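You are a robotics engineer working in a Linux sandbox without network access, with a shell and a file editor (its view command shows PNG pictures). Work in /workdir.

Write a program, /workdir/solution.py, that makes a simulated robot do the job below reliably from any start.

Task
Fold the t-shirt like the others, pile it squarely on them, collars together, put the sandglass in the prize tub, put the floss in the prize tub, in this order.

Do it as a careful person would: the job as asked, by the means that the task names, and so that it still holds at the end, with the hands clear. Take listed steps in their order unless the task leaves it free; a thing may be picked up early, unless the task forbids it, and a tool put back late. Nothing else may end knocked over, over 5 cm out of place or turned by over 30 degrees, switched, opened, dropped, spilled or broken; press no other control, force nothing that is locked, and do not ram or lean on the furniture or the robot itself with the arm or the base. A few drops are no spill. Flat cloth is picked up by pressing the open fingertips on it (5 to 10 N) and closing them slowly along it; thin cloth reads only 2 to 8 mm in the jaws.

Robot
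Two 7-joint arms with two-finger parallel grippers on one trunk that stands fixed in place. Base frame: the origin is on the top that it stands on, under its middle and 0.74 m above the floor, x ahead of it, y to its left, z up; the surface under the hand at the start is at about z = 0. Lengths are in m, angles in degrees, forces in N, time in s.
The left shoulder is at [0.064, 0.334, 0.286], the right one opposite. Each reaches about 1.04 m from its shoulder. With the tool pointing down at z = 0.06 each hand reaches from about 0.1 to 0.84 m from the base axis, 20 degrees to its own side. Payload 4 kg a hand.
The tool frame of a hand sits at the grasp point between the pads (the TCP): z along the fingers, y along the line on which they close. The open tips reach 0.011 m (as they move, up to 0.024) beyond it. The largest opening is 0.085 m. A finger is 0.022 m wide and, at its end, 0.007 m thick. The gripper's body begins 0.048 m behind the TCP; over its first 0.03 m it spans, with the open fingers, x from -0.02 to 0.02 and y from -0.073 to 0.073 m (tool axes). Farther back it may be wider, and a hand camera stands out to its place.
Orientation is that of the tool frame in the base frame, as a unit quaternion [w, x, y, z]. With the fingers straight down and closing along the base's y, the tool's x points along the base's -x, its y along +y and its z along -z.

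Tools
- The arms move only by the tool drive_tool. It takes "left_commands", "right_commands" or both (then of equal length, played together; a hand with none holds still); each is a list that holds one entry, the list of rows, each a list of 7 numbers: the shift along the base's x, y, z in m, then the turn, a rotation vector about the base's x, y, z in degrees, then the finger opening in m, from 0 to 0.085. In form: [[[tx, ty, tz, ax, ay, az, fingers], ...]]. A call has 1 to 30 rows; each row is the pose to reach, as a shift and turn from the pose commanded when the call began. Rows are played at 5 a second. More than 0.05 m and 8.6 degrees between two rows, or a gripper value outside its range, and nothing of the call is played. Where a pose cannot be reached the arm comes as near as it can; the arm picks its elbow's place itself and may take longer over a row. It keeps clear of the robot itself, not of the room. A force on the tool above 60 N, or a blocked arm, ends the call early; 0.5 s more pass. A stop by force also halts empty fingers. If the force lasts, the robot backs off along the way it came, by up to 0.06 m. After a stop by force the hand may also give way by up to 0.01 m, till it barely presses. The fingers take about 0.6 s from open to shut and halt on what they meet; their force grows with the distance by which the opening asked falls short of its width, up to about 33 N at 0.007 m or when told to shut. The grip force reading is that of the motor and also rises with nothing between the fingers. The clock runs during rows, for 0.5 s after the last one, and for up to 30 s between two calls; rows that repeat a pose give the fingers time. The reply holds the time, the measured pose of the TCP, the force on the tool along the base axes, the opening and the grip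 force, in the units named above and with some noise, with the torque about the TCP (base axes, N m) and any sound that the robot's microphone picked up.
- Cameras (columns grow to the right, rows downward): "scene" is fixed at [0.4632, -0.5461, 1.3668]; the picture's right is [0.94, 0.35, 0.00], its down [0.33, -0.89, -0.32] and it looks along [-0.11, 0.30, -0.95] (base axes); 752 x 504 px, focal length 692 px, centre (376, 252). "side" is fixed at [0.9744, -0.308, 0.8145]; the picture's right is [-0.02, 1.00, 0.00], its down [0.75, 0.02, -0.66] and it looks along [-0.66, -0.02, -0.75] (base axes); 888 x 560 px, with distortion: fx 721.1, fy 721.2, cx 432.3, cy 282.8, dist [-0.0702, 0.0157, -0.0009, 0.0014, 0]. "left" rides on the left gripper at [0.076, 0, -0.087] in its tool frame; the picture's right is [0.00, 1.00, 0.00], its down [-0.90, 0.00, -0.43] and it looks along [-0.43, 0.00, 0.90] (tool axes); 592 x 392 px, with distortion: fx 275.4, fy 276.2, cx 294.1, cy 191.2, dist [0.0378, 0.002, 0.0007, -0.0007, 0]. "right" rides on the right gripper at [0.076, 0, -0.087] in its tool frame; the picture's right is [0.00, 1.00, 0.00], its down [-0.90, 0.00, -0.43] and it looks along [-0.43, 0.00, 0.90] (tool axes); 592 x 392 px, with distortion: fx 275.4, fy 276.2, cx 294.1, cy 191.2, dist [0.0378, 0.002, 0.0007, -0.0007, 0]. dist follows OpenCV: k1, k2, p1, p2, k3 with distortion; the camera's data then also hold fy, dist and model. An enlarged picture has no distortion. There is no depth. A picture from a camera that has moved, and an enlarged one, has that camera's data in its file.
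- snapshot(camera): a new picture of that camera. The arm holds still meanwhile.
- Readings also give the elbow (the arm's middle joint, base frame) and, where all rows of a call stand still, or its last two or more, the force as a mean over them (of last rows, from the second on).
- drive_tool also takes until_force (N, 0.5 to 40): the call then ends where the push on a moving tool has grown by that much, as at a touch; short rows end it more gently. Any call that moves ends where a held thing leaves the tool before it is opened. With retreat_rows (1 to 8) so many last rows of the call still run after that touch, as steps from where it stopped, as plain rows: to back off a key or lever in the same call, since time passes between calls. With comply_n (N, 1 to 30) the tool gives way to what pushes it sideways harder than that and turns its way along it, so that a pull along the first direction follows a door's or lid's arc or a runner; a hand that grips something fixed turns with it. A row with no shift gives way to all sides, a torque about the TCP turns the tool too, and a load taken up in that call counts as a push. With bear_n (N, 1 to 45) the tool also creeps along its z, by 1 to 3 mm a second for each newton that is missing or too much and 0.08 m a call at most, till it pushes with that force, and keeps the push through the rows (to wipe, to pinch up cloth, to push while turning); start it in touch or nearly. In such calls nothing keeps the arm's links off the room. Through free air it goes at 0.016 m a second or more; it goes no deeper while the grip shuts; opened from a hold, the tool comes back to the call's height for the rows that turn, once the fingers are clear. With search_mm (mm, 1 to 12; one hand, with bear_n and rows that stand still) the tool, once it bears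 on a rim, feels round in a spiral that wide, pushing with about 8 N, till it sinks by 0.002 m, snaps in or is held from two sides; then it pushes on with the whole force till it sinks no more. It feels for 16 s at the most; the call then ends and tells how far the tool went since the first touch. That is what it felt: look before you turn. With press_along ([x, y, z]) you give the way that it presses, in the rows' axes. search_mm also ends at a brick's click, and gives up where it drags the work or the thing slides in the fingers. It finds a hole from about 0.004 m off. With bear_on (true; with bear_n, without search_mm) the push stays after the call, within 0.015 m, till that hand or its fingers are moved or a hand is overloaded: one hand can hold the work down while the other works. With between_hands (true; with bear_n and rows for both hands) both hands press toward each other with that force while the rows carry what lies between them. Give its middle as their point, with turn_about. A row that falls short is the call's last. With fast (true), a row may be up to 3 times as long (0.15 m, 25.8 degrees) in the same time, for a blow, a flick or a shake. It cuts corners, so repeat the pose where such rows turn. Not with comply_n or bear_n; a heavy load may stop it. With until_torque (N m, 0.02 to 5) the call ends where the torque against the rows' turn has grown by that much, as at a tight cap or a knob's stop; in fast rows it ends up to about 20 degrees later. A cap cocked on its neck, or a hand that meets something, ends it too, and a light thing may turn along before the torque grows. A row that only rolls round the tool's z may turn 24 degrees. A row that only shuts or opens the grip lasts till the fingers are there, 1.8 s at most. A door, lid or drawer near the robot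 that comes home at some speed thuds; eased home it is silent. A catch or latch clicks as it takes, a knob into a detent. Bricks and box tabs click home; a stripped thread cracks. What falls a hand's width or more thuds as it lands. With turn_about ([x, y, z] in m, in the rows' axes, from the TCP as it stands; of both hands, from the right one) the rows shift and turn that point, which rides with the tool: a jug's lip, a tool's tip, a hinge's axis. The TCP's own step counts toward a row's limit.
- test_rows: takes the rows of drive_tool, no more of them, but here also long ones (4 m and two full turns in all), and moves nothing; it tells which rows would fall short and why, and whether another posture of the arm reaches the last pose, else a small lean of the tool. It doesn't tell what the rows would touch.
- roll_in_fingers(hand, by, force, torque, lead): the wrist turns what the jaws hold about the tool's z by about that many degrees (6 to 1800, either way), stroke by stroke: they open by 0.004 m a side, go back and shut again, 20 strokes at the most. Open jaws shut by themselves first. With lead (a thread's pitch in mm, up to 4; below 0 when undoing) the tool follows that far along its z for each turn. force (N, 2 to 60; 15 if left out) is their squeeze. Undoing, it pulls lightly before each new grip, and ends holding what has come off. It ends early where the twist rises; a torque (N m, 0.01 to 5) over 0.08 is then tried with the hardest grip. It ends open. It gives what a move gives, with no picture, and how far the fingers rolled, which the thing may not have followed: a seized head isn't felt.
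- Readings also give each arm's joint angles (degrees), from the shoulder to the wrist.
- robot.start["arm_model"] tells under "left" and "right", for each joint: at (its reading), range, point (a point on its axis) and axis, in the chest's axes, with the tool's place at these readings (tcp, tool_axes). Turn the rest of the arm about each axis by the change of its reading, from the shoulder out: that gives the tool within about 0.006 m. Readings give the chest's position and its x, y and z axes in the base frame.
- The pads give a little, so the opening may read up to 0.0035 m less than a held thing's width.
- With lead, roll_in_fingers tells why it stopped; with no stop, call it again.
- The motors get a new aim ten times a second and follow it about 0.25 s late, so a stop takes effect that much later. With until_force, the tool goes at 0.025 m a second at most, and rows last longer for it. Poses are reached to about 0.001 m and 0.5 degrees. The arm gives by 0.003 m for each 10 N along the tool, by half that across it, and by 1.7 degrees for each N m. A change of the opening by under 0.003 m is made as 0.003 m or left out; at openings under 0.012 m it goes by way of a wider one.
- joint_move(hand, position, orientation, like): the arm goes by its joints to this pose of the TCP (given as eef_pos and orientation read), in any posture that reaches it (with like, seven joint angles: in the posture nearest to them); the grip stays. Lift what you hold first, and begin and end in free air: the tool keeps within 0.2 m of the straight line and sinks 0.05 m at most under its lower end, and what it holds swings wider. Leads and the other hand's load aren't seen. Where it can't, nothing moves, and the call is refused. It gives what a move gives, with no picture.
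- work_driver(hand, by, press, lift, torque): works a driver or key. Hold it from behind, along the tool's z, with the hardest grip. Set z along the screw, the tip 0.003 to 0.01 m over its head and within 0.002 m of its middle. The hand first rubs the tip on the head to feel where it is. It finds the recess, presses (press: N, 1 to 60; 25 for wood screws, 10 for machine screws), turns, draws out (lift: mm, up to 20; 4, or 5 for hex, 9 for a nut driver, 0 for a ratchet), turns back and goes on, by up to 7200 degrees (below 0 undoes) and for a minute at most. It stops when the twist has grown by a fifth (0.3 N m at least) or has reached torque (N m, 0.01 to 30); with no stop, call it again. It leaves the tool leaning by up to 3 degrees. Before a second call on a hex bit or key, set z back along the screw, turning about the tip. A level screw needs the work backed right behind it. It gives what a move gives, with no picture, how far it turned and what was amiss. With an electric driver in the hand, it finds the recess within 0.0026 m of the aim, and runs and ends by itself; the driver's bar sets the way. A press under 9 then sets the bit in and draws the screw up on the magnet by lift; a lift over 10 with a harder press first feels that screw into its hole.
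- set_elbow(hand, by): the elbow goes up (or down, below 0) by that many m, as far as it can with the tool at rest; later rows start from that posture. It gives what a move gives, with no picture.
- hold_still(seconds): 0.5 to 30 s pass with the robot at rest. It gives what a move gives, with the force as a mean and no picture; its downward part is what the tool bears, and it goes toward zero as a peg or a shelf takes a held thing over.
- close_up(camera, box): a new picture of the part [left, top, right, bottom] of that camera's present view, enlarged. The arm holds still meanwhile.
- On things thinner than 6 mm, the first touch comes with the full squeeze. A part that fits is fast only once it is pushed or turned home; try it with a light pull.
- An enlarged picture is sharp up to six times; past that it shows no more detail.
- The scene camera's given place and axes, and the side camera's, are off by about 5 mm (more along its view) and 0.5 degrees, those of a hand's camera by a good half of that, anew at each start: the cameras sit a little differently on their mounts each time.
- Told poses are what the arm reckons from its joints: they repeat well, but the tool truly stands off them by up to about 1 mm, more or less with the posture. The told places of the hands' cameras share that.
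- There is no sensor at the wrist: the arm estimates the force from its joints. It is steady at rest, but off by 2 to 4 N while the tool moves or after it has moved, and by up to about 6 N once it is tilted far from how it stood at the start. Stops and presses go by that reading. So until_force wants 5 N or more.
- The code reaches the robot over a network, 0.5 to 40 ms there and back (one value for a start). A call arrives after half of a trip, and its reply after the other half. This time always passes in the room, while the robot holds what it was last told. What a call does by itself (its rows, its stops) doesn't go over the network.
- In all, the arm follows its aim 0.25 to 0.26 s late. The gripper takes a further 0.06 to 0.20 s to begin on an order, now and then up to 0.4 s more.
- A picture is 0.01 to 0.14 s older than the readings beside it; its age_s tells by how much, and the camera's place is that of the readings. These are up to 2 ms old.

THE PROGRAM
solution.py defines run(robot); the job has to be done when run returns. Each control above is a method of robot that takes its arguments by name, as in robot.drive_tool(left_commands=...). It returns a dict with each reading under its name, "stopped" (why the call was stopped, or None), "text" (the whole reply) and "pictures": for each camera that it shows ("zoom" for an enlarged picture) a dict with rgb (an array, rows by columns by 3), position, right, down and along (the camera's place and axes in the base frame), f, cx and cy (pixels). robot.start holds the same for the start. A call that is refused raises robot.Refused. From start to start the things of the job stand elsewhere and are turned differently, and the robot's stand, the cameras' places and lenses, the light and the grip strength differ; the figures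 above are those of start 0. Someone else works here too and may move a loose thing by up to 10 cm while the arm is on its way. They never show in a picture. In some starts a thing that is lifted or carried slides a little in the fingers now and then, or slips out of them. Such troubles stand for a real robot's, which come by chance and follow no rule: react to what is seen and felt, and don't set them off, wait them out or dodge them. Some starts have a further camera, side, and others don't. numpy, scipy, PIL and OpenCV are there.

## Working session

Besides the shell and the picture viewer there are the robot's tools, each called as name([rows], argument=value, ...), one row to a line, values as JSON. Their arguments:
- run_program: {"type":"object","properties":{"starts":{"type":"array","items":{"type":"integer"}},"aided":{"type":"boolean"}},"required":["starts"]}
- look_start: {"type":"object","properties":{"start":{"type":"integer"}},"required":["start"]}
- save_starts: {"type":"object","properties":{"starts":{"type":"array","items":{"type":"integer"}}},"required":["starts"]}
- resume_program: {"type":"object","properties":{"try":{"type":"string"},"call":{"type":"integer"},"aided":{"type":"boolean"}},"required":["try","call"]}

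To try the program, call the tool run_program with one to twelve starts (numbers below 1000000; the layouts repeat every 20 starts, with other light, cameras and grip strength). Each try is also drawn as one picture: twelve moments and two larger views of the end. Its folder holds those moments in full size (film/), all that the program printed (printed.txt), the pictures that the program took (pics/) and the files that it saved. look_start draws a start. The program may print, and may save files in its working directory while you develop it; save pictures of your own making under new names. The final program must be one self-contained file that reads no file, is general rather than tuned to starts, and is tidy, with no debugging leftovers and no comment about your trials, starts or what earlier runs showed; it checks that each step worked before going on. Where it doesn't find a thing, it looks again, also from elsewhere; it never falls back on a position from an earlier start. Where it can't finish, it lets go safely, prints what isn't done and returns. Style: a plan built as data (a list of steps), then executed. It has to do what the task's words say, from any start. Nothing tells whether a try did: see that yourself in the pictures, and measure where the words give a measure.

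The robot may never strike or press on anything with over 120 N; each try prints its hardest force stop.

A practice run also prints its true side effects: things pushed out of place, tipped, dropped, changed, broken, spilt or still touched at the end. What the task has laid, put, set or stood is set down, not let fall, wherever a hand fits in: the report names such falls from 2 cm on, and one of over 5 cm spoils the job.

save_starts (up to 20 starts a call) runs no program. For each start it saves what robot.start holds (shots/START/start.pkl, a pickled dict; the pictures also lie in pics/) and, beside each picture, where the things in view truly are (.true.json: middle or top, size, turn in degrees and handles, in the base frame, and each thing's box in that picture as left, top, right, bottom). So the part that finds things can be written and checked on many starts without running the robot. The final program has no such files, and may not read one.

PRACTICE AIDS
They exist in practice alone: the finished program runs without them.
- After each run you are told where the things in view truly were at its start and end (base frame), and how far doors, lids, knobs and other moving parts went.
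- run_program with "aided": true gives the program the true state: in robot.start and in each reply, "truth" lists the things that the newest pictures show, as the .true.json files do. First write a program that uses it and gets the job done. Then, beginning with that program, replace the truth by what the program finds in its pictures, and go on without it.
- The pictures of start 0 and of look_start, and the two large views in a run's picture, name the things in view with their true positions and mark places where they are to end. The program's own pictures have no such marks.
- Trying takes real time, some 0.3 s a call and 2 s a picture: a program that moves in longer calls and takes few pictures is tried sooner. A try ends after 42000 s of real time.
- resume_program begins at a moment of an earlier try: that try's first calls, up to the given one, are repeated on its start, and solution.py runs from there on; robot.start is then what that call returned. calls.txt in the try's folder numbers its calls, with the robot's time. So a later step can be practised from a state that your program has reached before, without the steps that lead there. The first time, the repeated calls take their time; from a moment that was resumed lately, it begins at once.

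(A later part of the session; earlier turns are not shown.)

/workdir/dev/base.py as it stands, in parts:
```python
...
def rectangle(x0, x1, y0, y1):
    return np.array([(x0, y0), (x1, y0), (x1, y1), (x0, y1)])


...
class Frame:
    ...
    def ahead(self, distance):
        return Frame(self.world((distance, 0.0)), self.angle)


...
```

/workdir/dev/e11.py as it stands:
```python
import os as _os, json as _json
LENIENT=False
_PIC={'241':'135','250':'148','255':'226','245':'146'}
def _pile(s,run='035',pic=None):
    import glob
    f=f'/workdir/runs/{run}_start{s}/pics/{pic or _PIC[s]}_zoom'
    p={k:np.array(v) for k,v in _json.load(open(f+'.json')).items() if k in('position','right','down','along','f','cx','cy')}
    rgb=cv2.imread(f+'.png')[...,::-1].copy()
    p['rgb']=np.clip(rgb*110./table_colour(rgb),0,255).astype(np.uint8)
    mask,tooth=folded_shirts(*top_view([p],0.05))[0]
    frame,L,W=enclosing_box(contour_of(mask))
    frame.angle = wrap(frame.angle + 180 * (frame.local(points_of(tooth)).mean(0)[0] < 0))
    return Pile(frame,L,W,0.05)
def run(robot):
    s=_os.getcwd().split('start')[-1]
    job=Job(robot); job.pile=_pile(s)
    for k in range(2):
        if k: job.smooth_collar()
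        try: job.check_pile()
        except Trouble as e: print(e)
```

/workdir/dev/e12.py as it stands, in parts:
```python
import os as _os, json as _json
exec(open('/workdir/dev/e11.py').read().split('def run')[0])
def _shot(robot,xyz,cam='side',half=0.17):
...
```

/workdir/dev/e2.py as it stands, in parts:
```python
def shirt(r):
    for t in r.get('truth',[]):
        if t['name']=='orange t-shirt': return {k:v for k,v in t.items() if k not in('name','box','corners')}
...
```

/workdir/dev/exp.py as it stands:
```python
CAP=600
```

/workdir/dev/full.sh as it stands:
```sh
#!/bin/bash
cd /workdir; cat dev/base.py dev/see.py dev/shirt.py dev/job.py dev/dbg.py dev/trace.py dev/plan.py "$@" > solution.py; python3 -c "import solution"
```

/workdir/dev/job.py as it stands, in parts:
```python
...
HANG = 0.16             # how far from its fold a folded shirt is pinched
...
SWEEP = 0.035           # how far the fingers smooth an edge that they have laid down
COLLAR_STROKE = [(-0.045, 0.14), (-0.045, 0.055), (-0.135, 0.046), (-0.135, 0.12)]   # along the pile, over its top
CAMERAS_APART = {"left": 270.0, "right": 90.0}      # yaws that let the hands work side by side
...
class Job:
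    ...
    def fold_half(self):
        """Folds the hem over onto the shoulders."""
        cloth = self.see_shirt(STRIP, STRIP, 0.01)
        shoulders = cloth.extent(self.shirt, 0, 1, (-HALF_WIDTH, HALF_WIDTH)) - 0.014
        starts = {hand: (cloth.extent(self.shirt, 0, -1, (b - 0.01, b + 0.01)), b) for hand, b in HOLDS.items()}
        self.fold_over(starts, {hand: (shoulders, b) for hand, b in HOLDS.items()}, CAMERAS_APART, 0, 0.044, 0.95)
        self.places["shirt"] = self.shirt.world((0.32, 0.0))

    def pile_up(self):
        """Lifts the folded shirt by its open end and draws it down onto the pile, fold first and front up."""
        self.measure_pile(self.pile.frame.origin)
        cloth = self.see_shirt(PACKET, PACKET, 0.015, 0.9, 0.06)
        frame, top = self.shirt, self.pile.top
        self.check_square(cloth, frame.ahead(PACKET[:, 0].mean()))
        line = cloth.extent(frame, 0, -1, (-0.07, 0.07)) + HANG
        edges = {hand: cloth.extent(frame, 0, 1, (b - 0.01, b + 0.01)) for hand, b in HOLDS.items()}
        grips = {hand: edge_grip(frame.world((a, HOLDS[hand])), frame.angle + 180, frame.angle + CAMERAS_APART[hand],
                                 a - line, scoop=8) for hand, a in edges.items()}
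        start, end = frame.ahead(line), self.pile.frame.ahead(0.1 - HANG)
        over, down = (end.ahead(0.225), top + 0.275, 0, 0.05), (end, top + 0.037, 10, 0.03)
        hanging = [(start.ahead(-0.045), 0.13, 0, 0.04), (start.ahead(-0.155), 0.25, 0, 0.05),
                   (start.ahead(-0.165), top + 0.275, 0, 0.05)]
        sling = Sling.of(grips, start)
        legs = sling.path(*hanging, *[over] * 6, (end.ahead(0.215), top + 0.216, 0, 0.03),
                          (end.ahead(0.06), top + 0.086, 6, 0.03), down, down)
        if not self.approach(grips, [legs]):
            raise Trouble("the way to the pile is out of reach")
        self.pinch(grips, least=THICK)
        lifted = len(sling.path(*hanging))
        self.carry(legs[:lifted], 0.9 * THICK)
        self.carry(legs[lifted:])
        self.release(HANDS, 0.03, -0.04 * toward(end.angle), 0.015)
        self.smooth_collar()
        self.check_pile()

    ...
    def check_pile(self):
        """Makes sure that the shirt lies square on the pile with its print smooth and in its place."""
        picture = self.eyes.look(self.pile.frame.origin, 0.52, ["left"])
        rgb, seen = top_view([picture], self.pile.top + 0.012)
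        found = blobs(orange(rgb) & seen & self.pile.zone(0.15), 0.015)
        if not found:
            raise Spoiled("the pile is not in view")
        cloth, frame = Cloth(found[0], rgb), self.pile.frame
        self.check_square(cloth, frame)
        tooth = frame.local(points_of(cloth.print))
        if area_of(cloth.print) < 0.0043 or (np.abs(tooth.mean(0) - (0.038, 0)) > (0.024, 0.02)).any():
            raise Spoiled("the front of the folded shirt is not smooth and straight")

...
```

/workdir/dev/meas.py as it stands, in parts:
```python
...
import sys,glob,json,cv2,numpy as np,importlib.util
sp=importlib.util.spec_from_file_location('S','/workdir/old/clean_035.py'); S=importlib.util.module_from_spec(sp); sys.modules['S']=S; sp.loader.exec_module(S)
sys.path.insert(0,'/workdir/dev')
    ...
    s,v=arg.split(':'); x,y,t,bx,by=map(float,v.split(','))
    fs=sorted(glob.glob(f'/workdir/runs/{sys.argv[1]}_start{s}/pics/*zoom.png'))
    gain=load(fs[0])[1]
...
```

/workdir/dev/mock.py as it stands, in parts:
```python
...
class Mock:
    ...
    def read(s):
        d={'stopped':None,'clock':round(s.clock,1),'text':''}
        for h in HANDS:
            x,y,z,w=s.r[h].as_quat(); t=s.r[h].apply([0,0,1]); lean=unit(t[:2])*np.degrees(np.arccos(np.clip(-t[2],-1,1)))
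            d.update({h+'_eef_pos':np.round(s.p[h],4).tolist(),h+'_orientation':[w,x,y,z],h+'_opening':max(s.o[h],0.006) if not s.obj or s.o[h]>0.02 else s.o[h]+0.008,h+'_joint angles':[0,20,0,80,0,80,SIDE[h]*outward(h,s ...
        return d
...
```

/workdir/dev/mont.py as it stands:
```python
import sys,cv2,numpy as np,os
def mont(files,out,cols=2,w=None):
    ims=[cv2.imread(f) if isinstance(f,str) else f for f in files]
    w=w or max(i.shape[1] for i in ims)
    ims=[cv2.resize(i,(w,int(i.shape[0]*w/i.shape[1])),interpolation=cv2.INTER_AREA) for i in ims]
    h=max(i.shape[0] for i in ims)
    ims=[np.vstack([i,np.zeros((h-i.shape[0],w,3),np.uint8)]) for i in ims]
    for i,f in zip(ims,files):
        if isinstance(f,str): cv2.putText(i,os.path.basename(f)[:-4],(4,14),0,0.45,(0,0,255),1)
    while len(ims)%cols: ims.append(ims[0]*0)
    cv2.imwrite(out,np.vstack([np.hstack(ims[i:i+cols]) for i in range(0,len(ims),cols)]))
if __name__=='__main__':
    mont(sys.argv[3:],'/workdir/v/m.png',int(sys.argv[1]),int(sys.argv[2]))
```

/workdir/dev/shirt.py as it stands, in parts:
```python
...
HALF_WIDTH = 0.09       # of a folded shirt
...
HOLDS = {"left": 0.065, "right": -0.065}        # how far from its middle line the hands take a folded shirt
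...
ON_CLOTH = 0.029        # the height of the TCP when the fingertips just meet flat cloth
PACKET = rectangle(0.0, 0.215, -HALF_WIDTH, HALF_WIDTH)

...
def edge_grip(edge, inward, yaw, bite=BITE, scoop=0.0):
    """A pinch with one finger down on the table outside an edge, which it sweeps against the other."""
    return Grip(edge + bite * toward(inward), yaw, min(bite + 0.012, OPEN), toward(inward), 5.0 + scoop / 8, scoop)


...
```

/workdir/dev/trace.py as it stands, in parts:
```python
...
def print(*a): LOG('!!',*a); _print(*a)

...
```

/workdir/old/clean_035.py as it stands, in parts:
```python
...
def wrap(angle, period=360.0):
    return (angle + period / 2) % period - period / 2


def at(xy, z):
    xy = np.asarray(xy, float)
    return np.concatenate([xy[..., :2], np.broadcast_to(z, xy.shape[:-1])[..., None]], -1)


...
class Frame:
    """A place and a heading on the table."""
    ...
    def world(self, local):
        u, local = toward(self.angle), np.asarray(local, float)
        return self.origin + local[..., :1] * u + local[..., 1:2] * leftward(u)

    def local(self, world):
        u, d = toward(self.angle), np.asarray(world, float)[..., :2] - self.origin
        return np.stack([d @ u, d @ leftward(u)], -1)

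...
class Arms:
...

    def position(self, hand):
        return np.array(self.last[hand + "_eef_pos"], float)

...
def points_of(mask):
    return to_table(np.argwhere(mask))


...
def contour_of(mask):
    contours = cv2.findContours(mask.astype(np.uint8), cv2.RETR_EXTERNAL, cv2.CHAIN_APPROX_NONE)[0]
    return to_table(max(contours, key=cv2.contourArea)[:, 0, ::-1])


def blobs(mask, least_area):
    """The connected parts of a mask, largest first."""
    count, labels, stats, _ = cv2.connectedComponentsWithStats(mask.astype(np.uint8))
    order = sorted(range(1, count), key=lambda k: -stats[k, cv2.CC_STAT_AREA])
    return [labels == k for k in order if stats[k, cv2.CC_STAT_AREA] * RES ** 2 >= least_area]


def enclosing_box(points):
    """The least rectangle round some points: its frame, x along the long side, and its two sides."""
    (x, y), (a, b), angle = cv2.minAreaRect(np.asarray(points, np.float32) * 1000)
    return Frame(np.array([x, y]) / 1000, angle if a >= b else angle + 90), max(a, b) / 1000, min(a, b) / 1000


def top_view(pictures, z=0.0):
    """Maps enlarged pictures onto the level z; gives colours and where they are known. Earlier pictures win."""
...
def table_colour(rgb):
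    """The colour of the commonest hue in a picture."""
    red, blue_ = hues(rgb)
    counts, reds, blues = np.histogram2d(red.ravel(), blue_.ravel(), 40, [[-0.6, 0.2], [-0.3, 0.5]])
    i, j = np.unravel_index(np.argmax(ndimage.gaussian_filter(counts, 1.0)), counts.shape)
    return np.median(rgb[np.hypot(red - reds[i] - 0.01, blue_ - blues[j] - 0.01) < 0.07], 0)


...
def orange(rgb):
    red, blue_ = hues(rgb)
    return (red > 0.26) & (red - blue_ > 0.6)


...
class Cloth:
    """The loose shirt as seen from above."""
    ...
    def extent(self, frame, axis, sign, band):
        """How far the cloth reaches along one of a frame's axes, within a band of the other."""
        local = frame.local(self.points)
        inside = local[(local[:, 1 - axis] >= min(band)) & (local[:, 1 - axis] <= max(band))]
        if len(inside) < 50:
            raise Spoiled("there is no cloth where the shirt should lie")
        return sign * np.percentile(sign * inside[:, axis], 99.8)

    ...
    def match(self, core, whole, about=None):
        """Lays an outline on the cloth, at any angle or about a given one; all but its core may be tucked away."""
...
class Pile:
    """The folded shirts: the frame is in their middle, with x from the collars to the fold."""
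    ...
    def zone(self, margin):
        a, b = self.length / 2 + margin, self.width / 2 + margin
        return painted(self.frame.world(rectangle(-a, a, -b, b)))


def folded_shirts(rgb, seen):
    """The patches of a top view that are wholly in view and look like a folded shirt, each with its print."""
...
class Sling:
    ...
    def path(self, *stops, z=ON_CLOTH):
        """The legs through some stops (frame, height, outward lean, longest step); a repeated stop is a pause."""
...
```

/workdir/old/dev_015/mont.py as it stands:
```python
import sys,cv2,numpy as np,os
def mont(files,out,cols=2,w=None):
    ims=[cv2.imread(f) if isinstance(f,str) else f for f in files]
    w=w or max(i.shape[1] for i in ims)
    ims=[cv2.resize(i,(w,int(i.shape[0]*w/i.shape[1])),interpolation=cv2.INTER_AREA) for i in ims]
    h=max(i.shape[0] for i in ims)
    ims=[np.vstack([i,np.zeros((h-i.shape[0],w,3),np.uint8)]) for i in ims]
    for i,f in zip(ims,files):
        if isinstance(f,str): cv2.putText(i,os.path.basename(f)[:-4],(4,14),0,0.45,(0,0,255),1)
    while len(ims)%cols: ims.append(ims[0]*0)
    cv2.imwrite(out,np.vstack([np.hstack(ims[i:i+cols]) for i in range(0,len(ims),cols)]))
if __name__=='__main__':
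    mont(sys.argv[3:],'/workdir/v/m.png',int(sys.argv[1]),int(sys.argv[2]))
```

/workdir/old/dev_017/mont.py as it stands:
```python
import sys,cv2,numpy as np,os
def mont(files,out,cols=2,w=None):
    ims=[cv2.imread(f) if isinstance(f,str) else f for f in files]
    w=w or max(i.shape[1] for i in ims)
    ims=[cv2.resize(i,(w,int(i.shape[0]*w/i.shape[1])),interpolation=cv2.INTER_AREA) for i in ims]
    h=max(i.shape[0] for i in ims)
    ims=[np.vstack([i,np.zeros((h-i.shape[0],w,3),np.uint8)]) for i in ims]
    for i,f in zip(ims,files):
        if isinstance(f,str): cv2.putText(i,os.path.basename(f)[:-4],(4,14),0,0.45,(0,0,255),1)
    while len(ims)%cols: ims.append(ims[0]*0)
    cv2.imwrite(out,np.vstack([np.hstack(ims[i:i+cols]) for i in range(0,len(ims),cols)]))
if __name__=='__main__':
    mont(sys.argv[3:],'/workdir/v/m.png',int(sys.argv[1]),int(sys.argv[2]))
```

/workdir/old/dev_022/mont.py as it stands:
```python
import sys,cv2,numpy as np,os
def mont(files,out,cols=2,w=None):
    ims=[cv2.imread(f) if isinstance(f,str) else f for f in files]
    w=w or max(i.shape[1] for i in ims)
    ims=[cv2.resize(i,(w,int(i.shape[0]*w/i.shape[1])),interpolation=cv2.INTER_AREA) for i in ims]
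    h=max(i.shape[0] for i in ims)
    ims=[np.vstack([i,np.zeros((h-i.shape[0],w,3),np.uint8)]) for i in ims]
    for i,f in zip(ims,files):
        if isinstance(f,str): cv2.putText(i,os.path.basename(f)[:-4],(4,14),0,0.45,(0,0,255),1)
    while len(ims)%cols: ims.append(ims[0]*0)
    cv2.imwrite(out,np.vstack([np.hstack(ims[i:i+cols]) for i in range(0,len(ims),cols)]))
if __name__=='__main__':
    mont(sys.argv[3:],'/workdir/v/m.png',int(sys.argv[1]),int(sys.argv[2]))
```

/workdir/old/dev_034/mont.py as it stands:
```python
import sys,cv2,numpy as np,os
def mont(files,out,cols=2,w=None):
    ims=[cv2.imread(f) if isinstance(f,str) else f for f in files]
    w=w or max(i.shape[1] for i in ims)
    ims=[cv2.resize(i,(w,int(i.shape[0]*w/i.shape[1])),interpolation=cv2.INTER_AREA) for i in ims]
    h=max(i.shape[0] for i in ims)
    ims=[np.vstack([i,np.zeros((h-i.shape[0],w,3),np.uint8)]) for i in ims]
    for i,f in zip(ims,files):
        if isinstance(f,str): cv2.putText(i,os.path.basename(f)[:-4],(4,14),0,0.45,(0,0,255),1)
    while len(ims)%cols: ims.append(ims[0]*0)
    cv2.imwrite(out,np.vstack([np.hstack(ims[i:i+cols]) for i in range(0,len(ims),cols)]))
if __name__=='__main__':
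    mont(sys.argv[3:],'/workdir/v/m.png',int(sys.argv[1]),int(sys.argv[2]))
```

View /workdir/v/m.png

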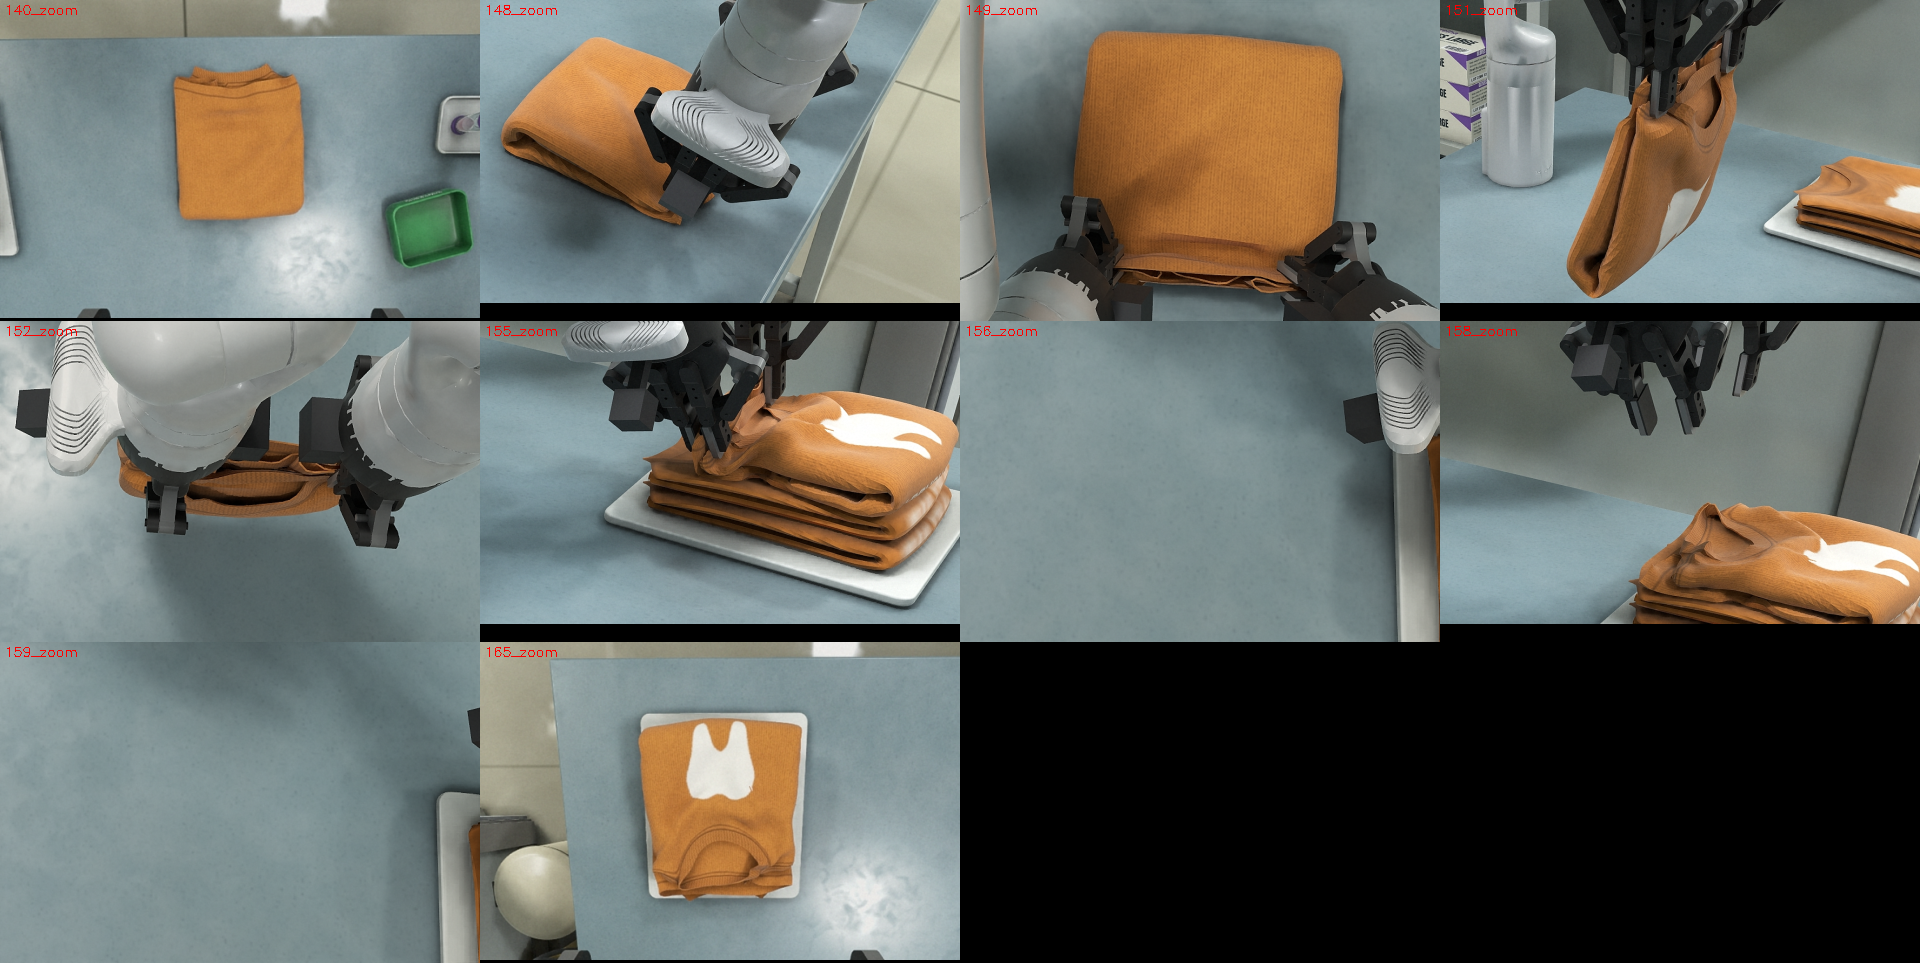

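```bash
cd /workdir && cat > dev/packets.py <<'E'
import sys,glob,json,cv2,numpy as np,importlib.util
sp=importlib.util.spec_from_file_location('S','/workdir/old/clean_035.py'); S=importlib.util.module_from_spec(sp); sys.modules['S']=S; sp.loader.exec_module(S)
sys.path.insert(0,'/workdir/dev')
from mont import mont
def load(f,gain=None):
    p={k:np.array(v) for k,v in json.load(open(f[:-4]+'.json')).items()}
    rgb=cv2.imread(f)[...,::-1].copy()
    gain=110./S.table_colour(rgb) if gain is None else gain
    p['rgb']=np.clip(rgb*gain,0,255).astype(np.uint8); return p,gain
def crop(p,F,z):
    a,b=np.meshgrid(np.linspace(.14,-.14,420),np.linspace(.12,-.12,360),indexing='ij')
    P=S.at(F.world(np.stack([a,b],-1)),z)-p['position']; d=P@p['along']
    return cv2.remap(p['rgb'][...,::-1].copy(),np.float32(P@p['right']/d*p['f']+p['cx']),np.float32(P@p['down']/d*p['f']+p['cy']),cv2.INTER_CUBIC)
ims=[]
for d in sys.argv[1:]:
    fs=sorted(glob.glob(d+'/pics/*zoom.png')); gain=load(fs[0])[1]
    pos=[np.array(json.load(open(f[:-4]+'.json'))['position']) for f in fs]
    pile=[q[1]>0.27 and 0.42<q[2]<0.53 for q in pos]
    for i in range(3,len(fs)-2):
        if pile[i] and not pile[i+1] and pile[i+2]:
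            pre,post=load(fs[i],gain)[0],load(fs[i+2],gain)[0]; pk=load(fs[i+1])[0]
            mask,tooth=S.folded_shirts(*S.top_view([pre],0.05))[0]
            F,L,W=S.enclosing_box(S.contour_of(mask)); F.angle=S.wrap(F.angle+180*(F.local(S.points_of(tooth)).mean(0)[0]<0))
            t0=F.local(S.points_of(tooth)).mean(0)
            rgb,seen=S.top_view([pk],0.015); c=S.Cloth(S.blobs(S.orange(rgb)&seen&~S.Pile(F,L,W,.05).zone(.03),0.01)[0],rgb)
            f=c.match(S.PACKET,S.PACKET,0).frame; l=f.local(c.contour); a0=c.extent(f,0,-1,(-.07,.07))
            sh=[c.extent(f,0,1,(b-.01,b+.01))-a0 for b in(.065,-.065)]
            rgb,seen=S.top_view([post],0.062); c2=S.Cloth(S.blobs(S.orange(rgb)&seen,0.015)[0],rgb); l2=F.local(c2.contour)
            T=F.local(S.points_of(c2.print)).mean(0) if c2.print.any() else np.zeros(2)
            print(d[-3:],'packet %.3f at holds %.3f %.3f | pile a %.3f %.3f tooth %.3f %.3f (others %.3f %.3f)'%(np.ptp(l[:,0]),*sh,l2[:,0].min(),l2[:,0].max(),*T,*t0))
            im=np.hstack([crop(pk,S.Frame(f.world((a0+.113,0)),f.angle+180),.015),crop(post,F,.062)]); cv2.putText(im,d[-3:],(5,22),0,0.8,(0,0,255),2); ims.append(im)
mont(ims,'/workdir/v/m.png',4,480)
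E
python3 dev/packets.py runs/035_*
```

```text
240 packet 0.234 at holds 0.229 0.221 | pile a -0.117 0.100 tooth 0.027 -0.001 (others 0.035 -0.002)
241 packet 0.219 at holds 0.216 0.204 | pile a -0.113 0.104 tooth 0.000 0.000 (others 0.036 -0.002)
241 packet 0.220 at holds 0.210 0.210 | pile a -0.109 0.105 tooth 0.000 0.000 (others 0.036 -0.002)
241 packet 0.227 at holds 0.222 0.215 | pile a -0.114 0.103 tooth 0.042 0.003 (others 0.036 -0.002)
242 packet 0.223 at holds 0.216 0.211 | pile a -0.117 0.102 tooth 0.034 -0.002 (others 0.036 -0.002)
243 packet 0.228 at holds 0.222 0.216 | pile a -0.113 0.110 tooth 0.037 0.007 (others 0.036 -0.002)
244 packet 0.232 at holds 0.222 0.223 | pile a -0.115 0.103 tooth 0.031 -0.005 (others 0.036 -0.001)
245 packet 0.223 at holds 0.207 0.213 | pile a -0.113 0.109 tooth 0.053 -0.010 (others 0.035 -0.002)
247 packet 0.226 at holds 0.217 0.213 | pile a -0.112 0.108 tooth 0.046 -0.003 (others 0.036 -0.003)
249 packet 0.232 at holds 0.220 0.226 | pile a -0.122 0.099 tooth 0.028 -0.011 (others 0.035 -0.002)
250 packet 0.239 at holds 0.220 0.226 | pile a -0.137 0.097 tooth 0.015 -0.011 (others 0.036 -0.002)
250 packet 0.221 at holds 0.212 0.210 | pile a -0.119 0.102 tooth 0.037 -0.002 (others 0.035 -0.002)
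253 packet 0.221 at holds 0.215 0.214 | pile a -0.115 0.108 tooth 0.045 -0.009 (others 0.036 -0.002)
255 packet 0.228 at holds 0.208 0.211 | pile a -0.116 0.110 tooth 0.048 -0.021 (others 0.036 -0.003)
255 packet 0.227 at holds 0.215 0.218 | pile a -0.113 0.105 tooth 0.037 -0.013 (others 0.036 -0.002)
257 packet 0.226 at holds 0.221 0.214 | pile a -0.114 0.106 tooth 0.041 -0.000 (others 0.036 -0.002)
```

View /workdir/v/m.png

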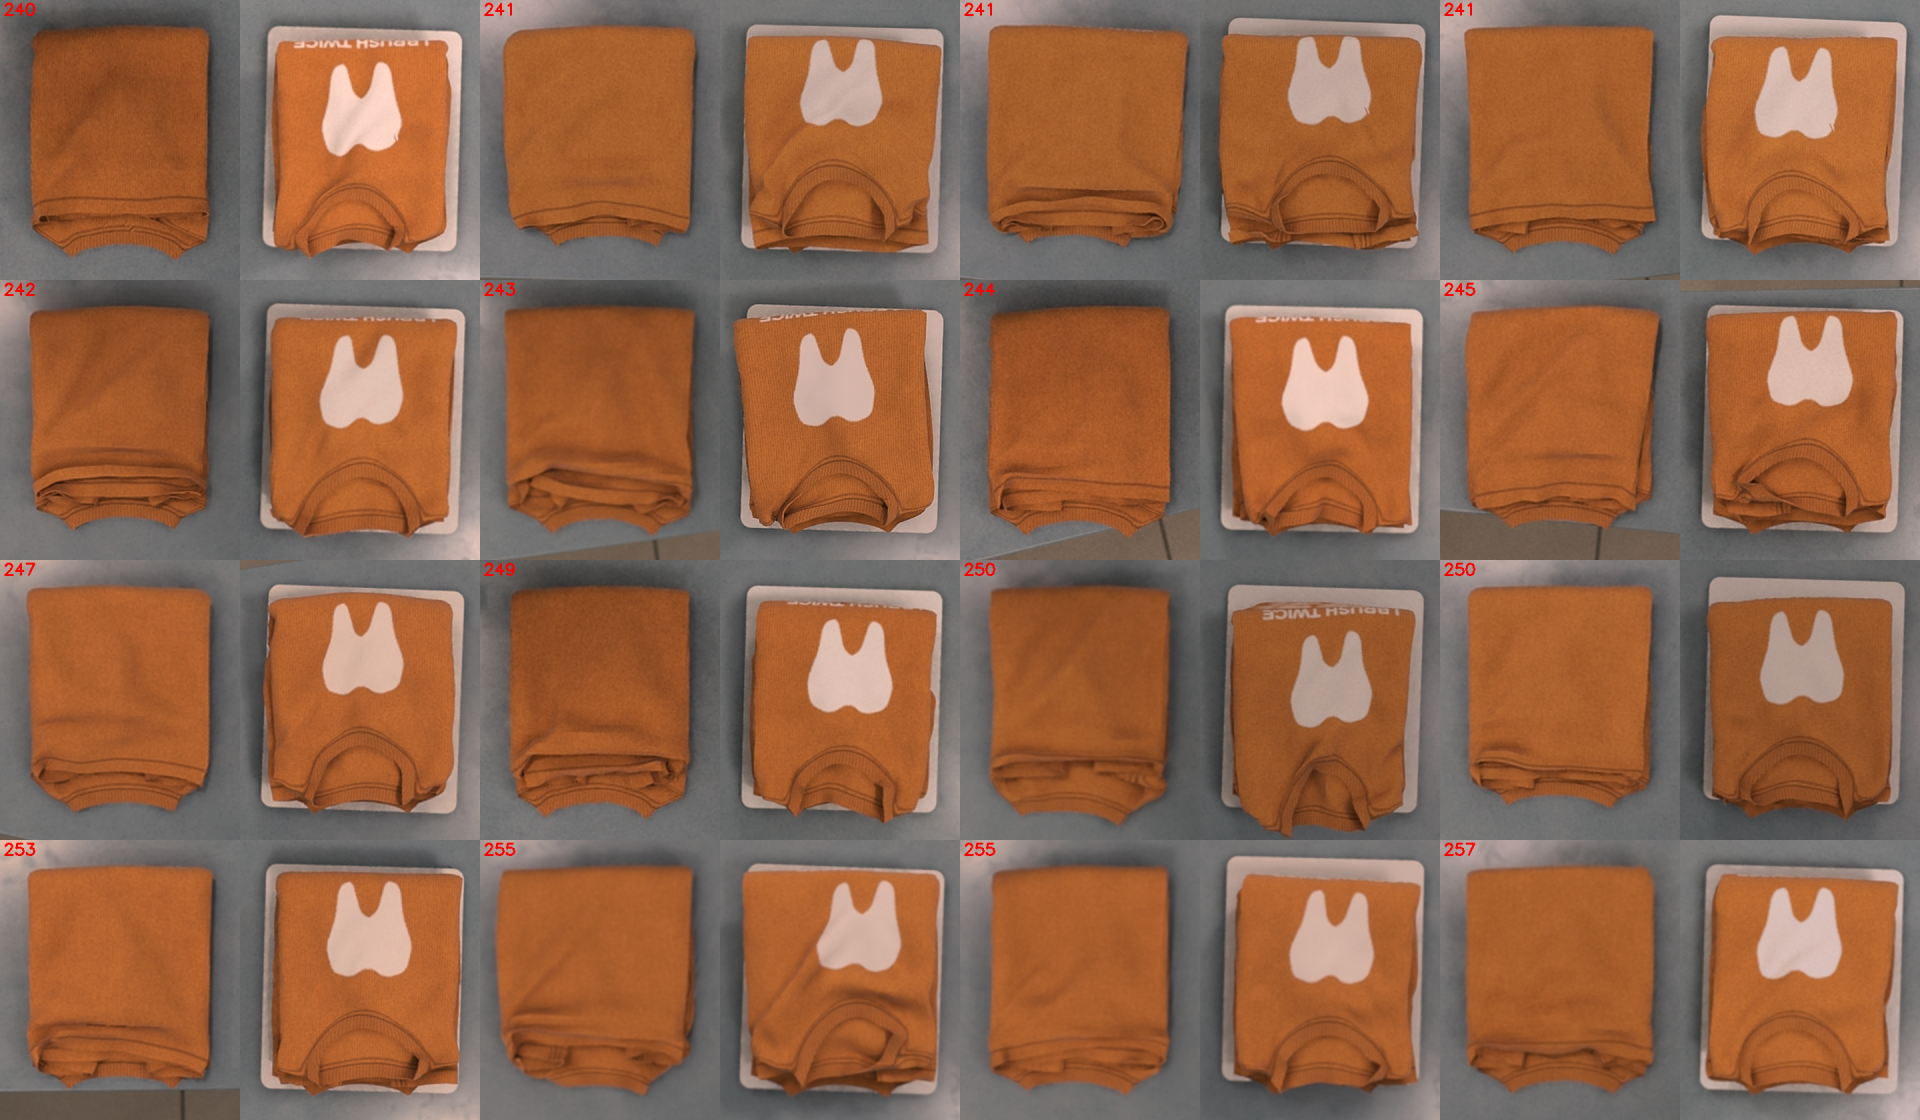

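```bash
cd /workdir && sed -i "s/sh=\[c.extent(f,0,1,(b-.01,b+.01))-a0 for b in(.065,-.065)\]/sh=[c.extent(f,0,1,(b-.01,b+.01))-a0 for b in(.065,-.065)]+[c.extent(f,0,1,(-.07,.07))-a0]/; s/at holds %.3f %.3f |/at holds %.3f %.3f ext %.3f |/" dev/packets.py && python3 dev/packets.py runs/035_* $(for d in runs/022_* runs/025_*; do ls $d/pics/*zoom.png >/dev/null 2>&1 && echo $d; done) > /tmp/pk.txt; wc -l /tmp/pk.txt; python3 - <<'E'
import re,numpy as np
D=np.array([[float(x) for x in re.findall(r'-?\d\.\d+',l)] for l in open('/tmp/pk.txt')])
L,h,ext,amin,amax,t,tb=D[:,0],D[:,1:3].mean(1),D[:,3],D[:,4],D[:,5],D[:,6],D[:,7]
t=np.where(t==0,0.058,t); c=(amax+t-0.15)/2; ln=amax-t+0.15
print('centre',c.mean(),c.std(),'len',ln.mean(),ln.std(),ln.min(),ln.max(),'tb',tb.mean(),tb.std())
for n,x in(('L',L),('holds',h),('ext',ext)):
    for m,y in(('centre',c),('len',ln),('tooth',t)):
        p=np.polyfit(x-x.mean(),y,1); print(n,round(x.mean(),4),round(x.std(),4),m,np.round(p,4),'res',np.std(y-np.polyval(p,x-x.mean())).round(4))
E
```

```text
28 /tmp/pk.txt
centre -0.003910714285714283 0.006808678248367734 len 0.21682142857142855 0.008031427427961499 0.19599999999999998 0.23199999999999998 tb -0.003107142857142857 0.0070677299129528835
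L 0.2273 0.0053 centre [-1.0585 -0.0039] res 0.0038
L 0.2273 0.0053 len [1.2069 0.2168] res 0.0048
L 0.2273 0.0053 tooth [-1.6619  0.0377] res 0.0056
holds 0.217 0.0055 centre [-1.0545 -0.0039] res 0.0036
holds 0.217 0.0055 len [1.148  0.2168] res 0.005
holds 0.217 0.0055 tooth [-1.6285  0.0377] res 0.0054
ext 0.2218 0.0051 centre [-1.0599 -0.0039] res 0.0041
ext 0.2218 0.0051 len [1.1887 0.2168] res 0.0052
ext 0.2218 0.0051 tooth [-1.6542  0.0377] res 0.0061
```

```bash
cd /workdir && mkdir -p old/dev_035 && cp dev/*.py old/dev_035/ && python3 - <<'E'
def sub(f, pairs):
    s=open(f).read()
    for a,b in pairs:
        assert s.count(a)==1,(f,a)
        s=s.replace(a,b)
    open(f,'w').write(s)
sub('dev/job.py',[
("COLLAR_STROKE =","CREEP = 0.008           # how far the pile goes along with a shirt that is drawn down onto it\nCOLLAR_STROKE ="),
("(-HALF_WIDTH, HALF_WIDTH)) - 0.014","(-HALF_WIDTH, HALF_WIDTH)) - 0.022"),
("""        edges = {hand: cloth.extent(frame, 0, 1, (b - 0.01, b + 0.01)) for hand, b in HOLDS.items()}
        grips = {hand: edge_grip(frame.world((a, HOLDS[hand])), frame.angle + 180, frame.angle + CAMERAS_APART[hand],
                                 a - line, scoop=8) for hand, a in edges.items()}
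        start, end = frame.ahead(line), self.pile.frame.ahead(0.1 - HANG)
""","""        bites = {hand: cloth.extent(start, 0, 1, (b - 0.01, b + 0.01)) for hand, b in HOLDS.items()}
        grips = {hand: edge_grip(start.world((bite, HOLDS[hand])), start.angle + 180, start.angle + CAMERAS_APART[hand],
                                 bite, scoop=8) for hand, bite in bites.items()}
        self.pile.frame = self.pile.frame.ahead(-CREEP)
        end = self.pile.frame.ahead(np.mean(list(bites.values())) - self.pile.length / 2 - 0.005)
"""),
("        line = cloth.extent(frame, 0, -1, (-0.07, 0.07)) + HANG\n","        start = frame.ahead(cloth.extent(frame, 0, -1, (-0.07, 0.07)) + HANG)\n"),
("(0.038, 0)) > (0.024, 0.02)).any()","(0.036, 0)) > 0.02).any()"),
])
sub('dev/shirt.py',[("rectangle(0.0, 0.215, -HALF_WIDTH","rectangle(0.0, 0.22, -HALF_WIDTH")])
s=open('dev/see.py').read(); open('dev/see.py','w').write('\n'+s.lstrip('\n'))
E
dev/full.sh dev/exp.py && (timeout 500 python3 dev/mock.py 20 37 2>&1 | cut -c1-200 | tail); cat dev/base.py dev/see.py dev/shirt.py dev/job.py dev/plan.py > solution.py; awk 'length>120 {print FILENAME": "FNR": "length}' solution.py; python3 -c "import solution"; diff old/clean_035.py solution.py
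```

```text
20 clock 179 cpu 21 lays 5 {'lay4': (0.022, 'left', [0.27, 0.08, 0.31], 5), 'lay1': (0.026, 'right', [0.35, -0.21, 0.28], 4), 'lay2': (0.027, 'right', [0.36, -0.19, 0.31], 5), 'lay3': (0.043, 'right',
20 clock 180 cpu 22 lays 5 {'lay3': (0.045, 'right', [0.33, -0.17, 0.34], 6), 'lay4': (0.022, 'left', [0.27, 0.08, 0.31], 5), 'lay1': (0.026, 'right', [0.35, -0.21, 0.28], 4), 'lay2': (0.027, 'right',
37 clock 185 cpu 27 lays 5 {'lay4': (0.051, 'left', [0.2, 0.08, 0.34], 6), 'fold': (0.052, 'right', [0.32, -0.16, 0.42], 7), 'lay1': (0.036, 'left', [0.36, 0.22, 0.31], 5), 'lay2': (0.036, 'left', [0.
37 clock 186 cpu 31 lays 5 {'lay4': (0.051, 'left', [0.2, 0.08, 0.34], 6), 'lay3': (0.03, 'left', [0.24, 0.22, 0.42], 30), 'fold': (0.053, 'right', [0.32, -0.16, 0.42], 7), 'lay1': (0.036, 'left', [0.
332d331
< 
481c480
< PACKET = rectangle(0.0, 0.215, -HALF_WIDTH, HALF_WIDTH)
---
> PACKET = rectangle(0.0, 0.22, -HALF_WIDTH, HALF_WIDTH)
730a730
> CREEP = 0.008           # how far the pile goes along with a shirt that is drawn down onto it
1197c1197
<         shoulders = cloth.extent(self.shirt, 0, 1, (-HALF_WIDTH, HALF_WIDTH)) - 0.014
---
>         shoulders = cloth.extent(self.shirt, 0, 1, (-HALF_WIDTH, HALF_WIDTH)) - 0.022
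1208,1212c1208,1213
<         line = cloth.extent(frame, 0, -1, (-0.07, 0.07)) + HANG
<         edges = {hand: cloth.extent(frame, 0, 1, (b - 0.01, b + 0.01)) for hand, b in HOLDS.items()}
<         grips = {hand: edge_grip(frame.world((a, HOLDS[hand])), frame.angle + 180, frame.angle + CAMERAS_APART[hand],
<                                  a - line, scoop=8) for hand, a in edges.items()}
<         start, end = frame.ahead(line), self.pile.frame.ahead(0.1 - HANG)
---
>         start = frame.ahead(cloth.extent(frame, 0, -1, (-0.07, 0.07)) + HANG)
>         bites = {hand: cloth.extent(start, 0, 1, (b - 0.01, b + 0.01)) for hand, b in HOLDS.items()}
>         grips = {hand: edge_grip(start.world((bite, HOLDS[hand])), start.angle + 180, start.angle + CAMERAS_APART[hand],
>                                  bite, scoop=8) for hand, bite in bites.items()}
>         self.pile.frame = self.pile.frame.ahead(-CREEP)
>         end = self.pile.frame.ahead(np.mean(list(bites.values())) - self.pile.length / 2 - 0.005)
1247c1248
<         if area_of(cloth.print) < 0.0043 or (np.abs(tooth.mean(0) - (0.038, 0)) > (0.024, 0.02)).any():
---
>         if area_of(cloth.print) < 0.0043 or (np.abs(tooth.mean(0) - (0.036, 0)) > 0.02).any():
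```

```bash
cd /workdir && cp solution.py old/clean_040.py && md5sum solution.py
```

```text
e094035650a9723e479fae5dab3a5004  solution.py
```

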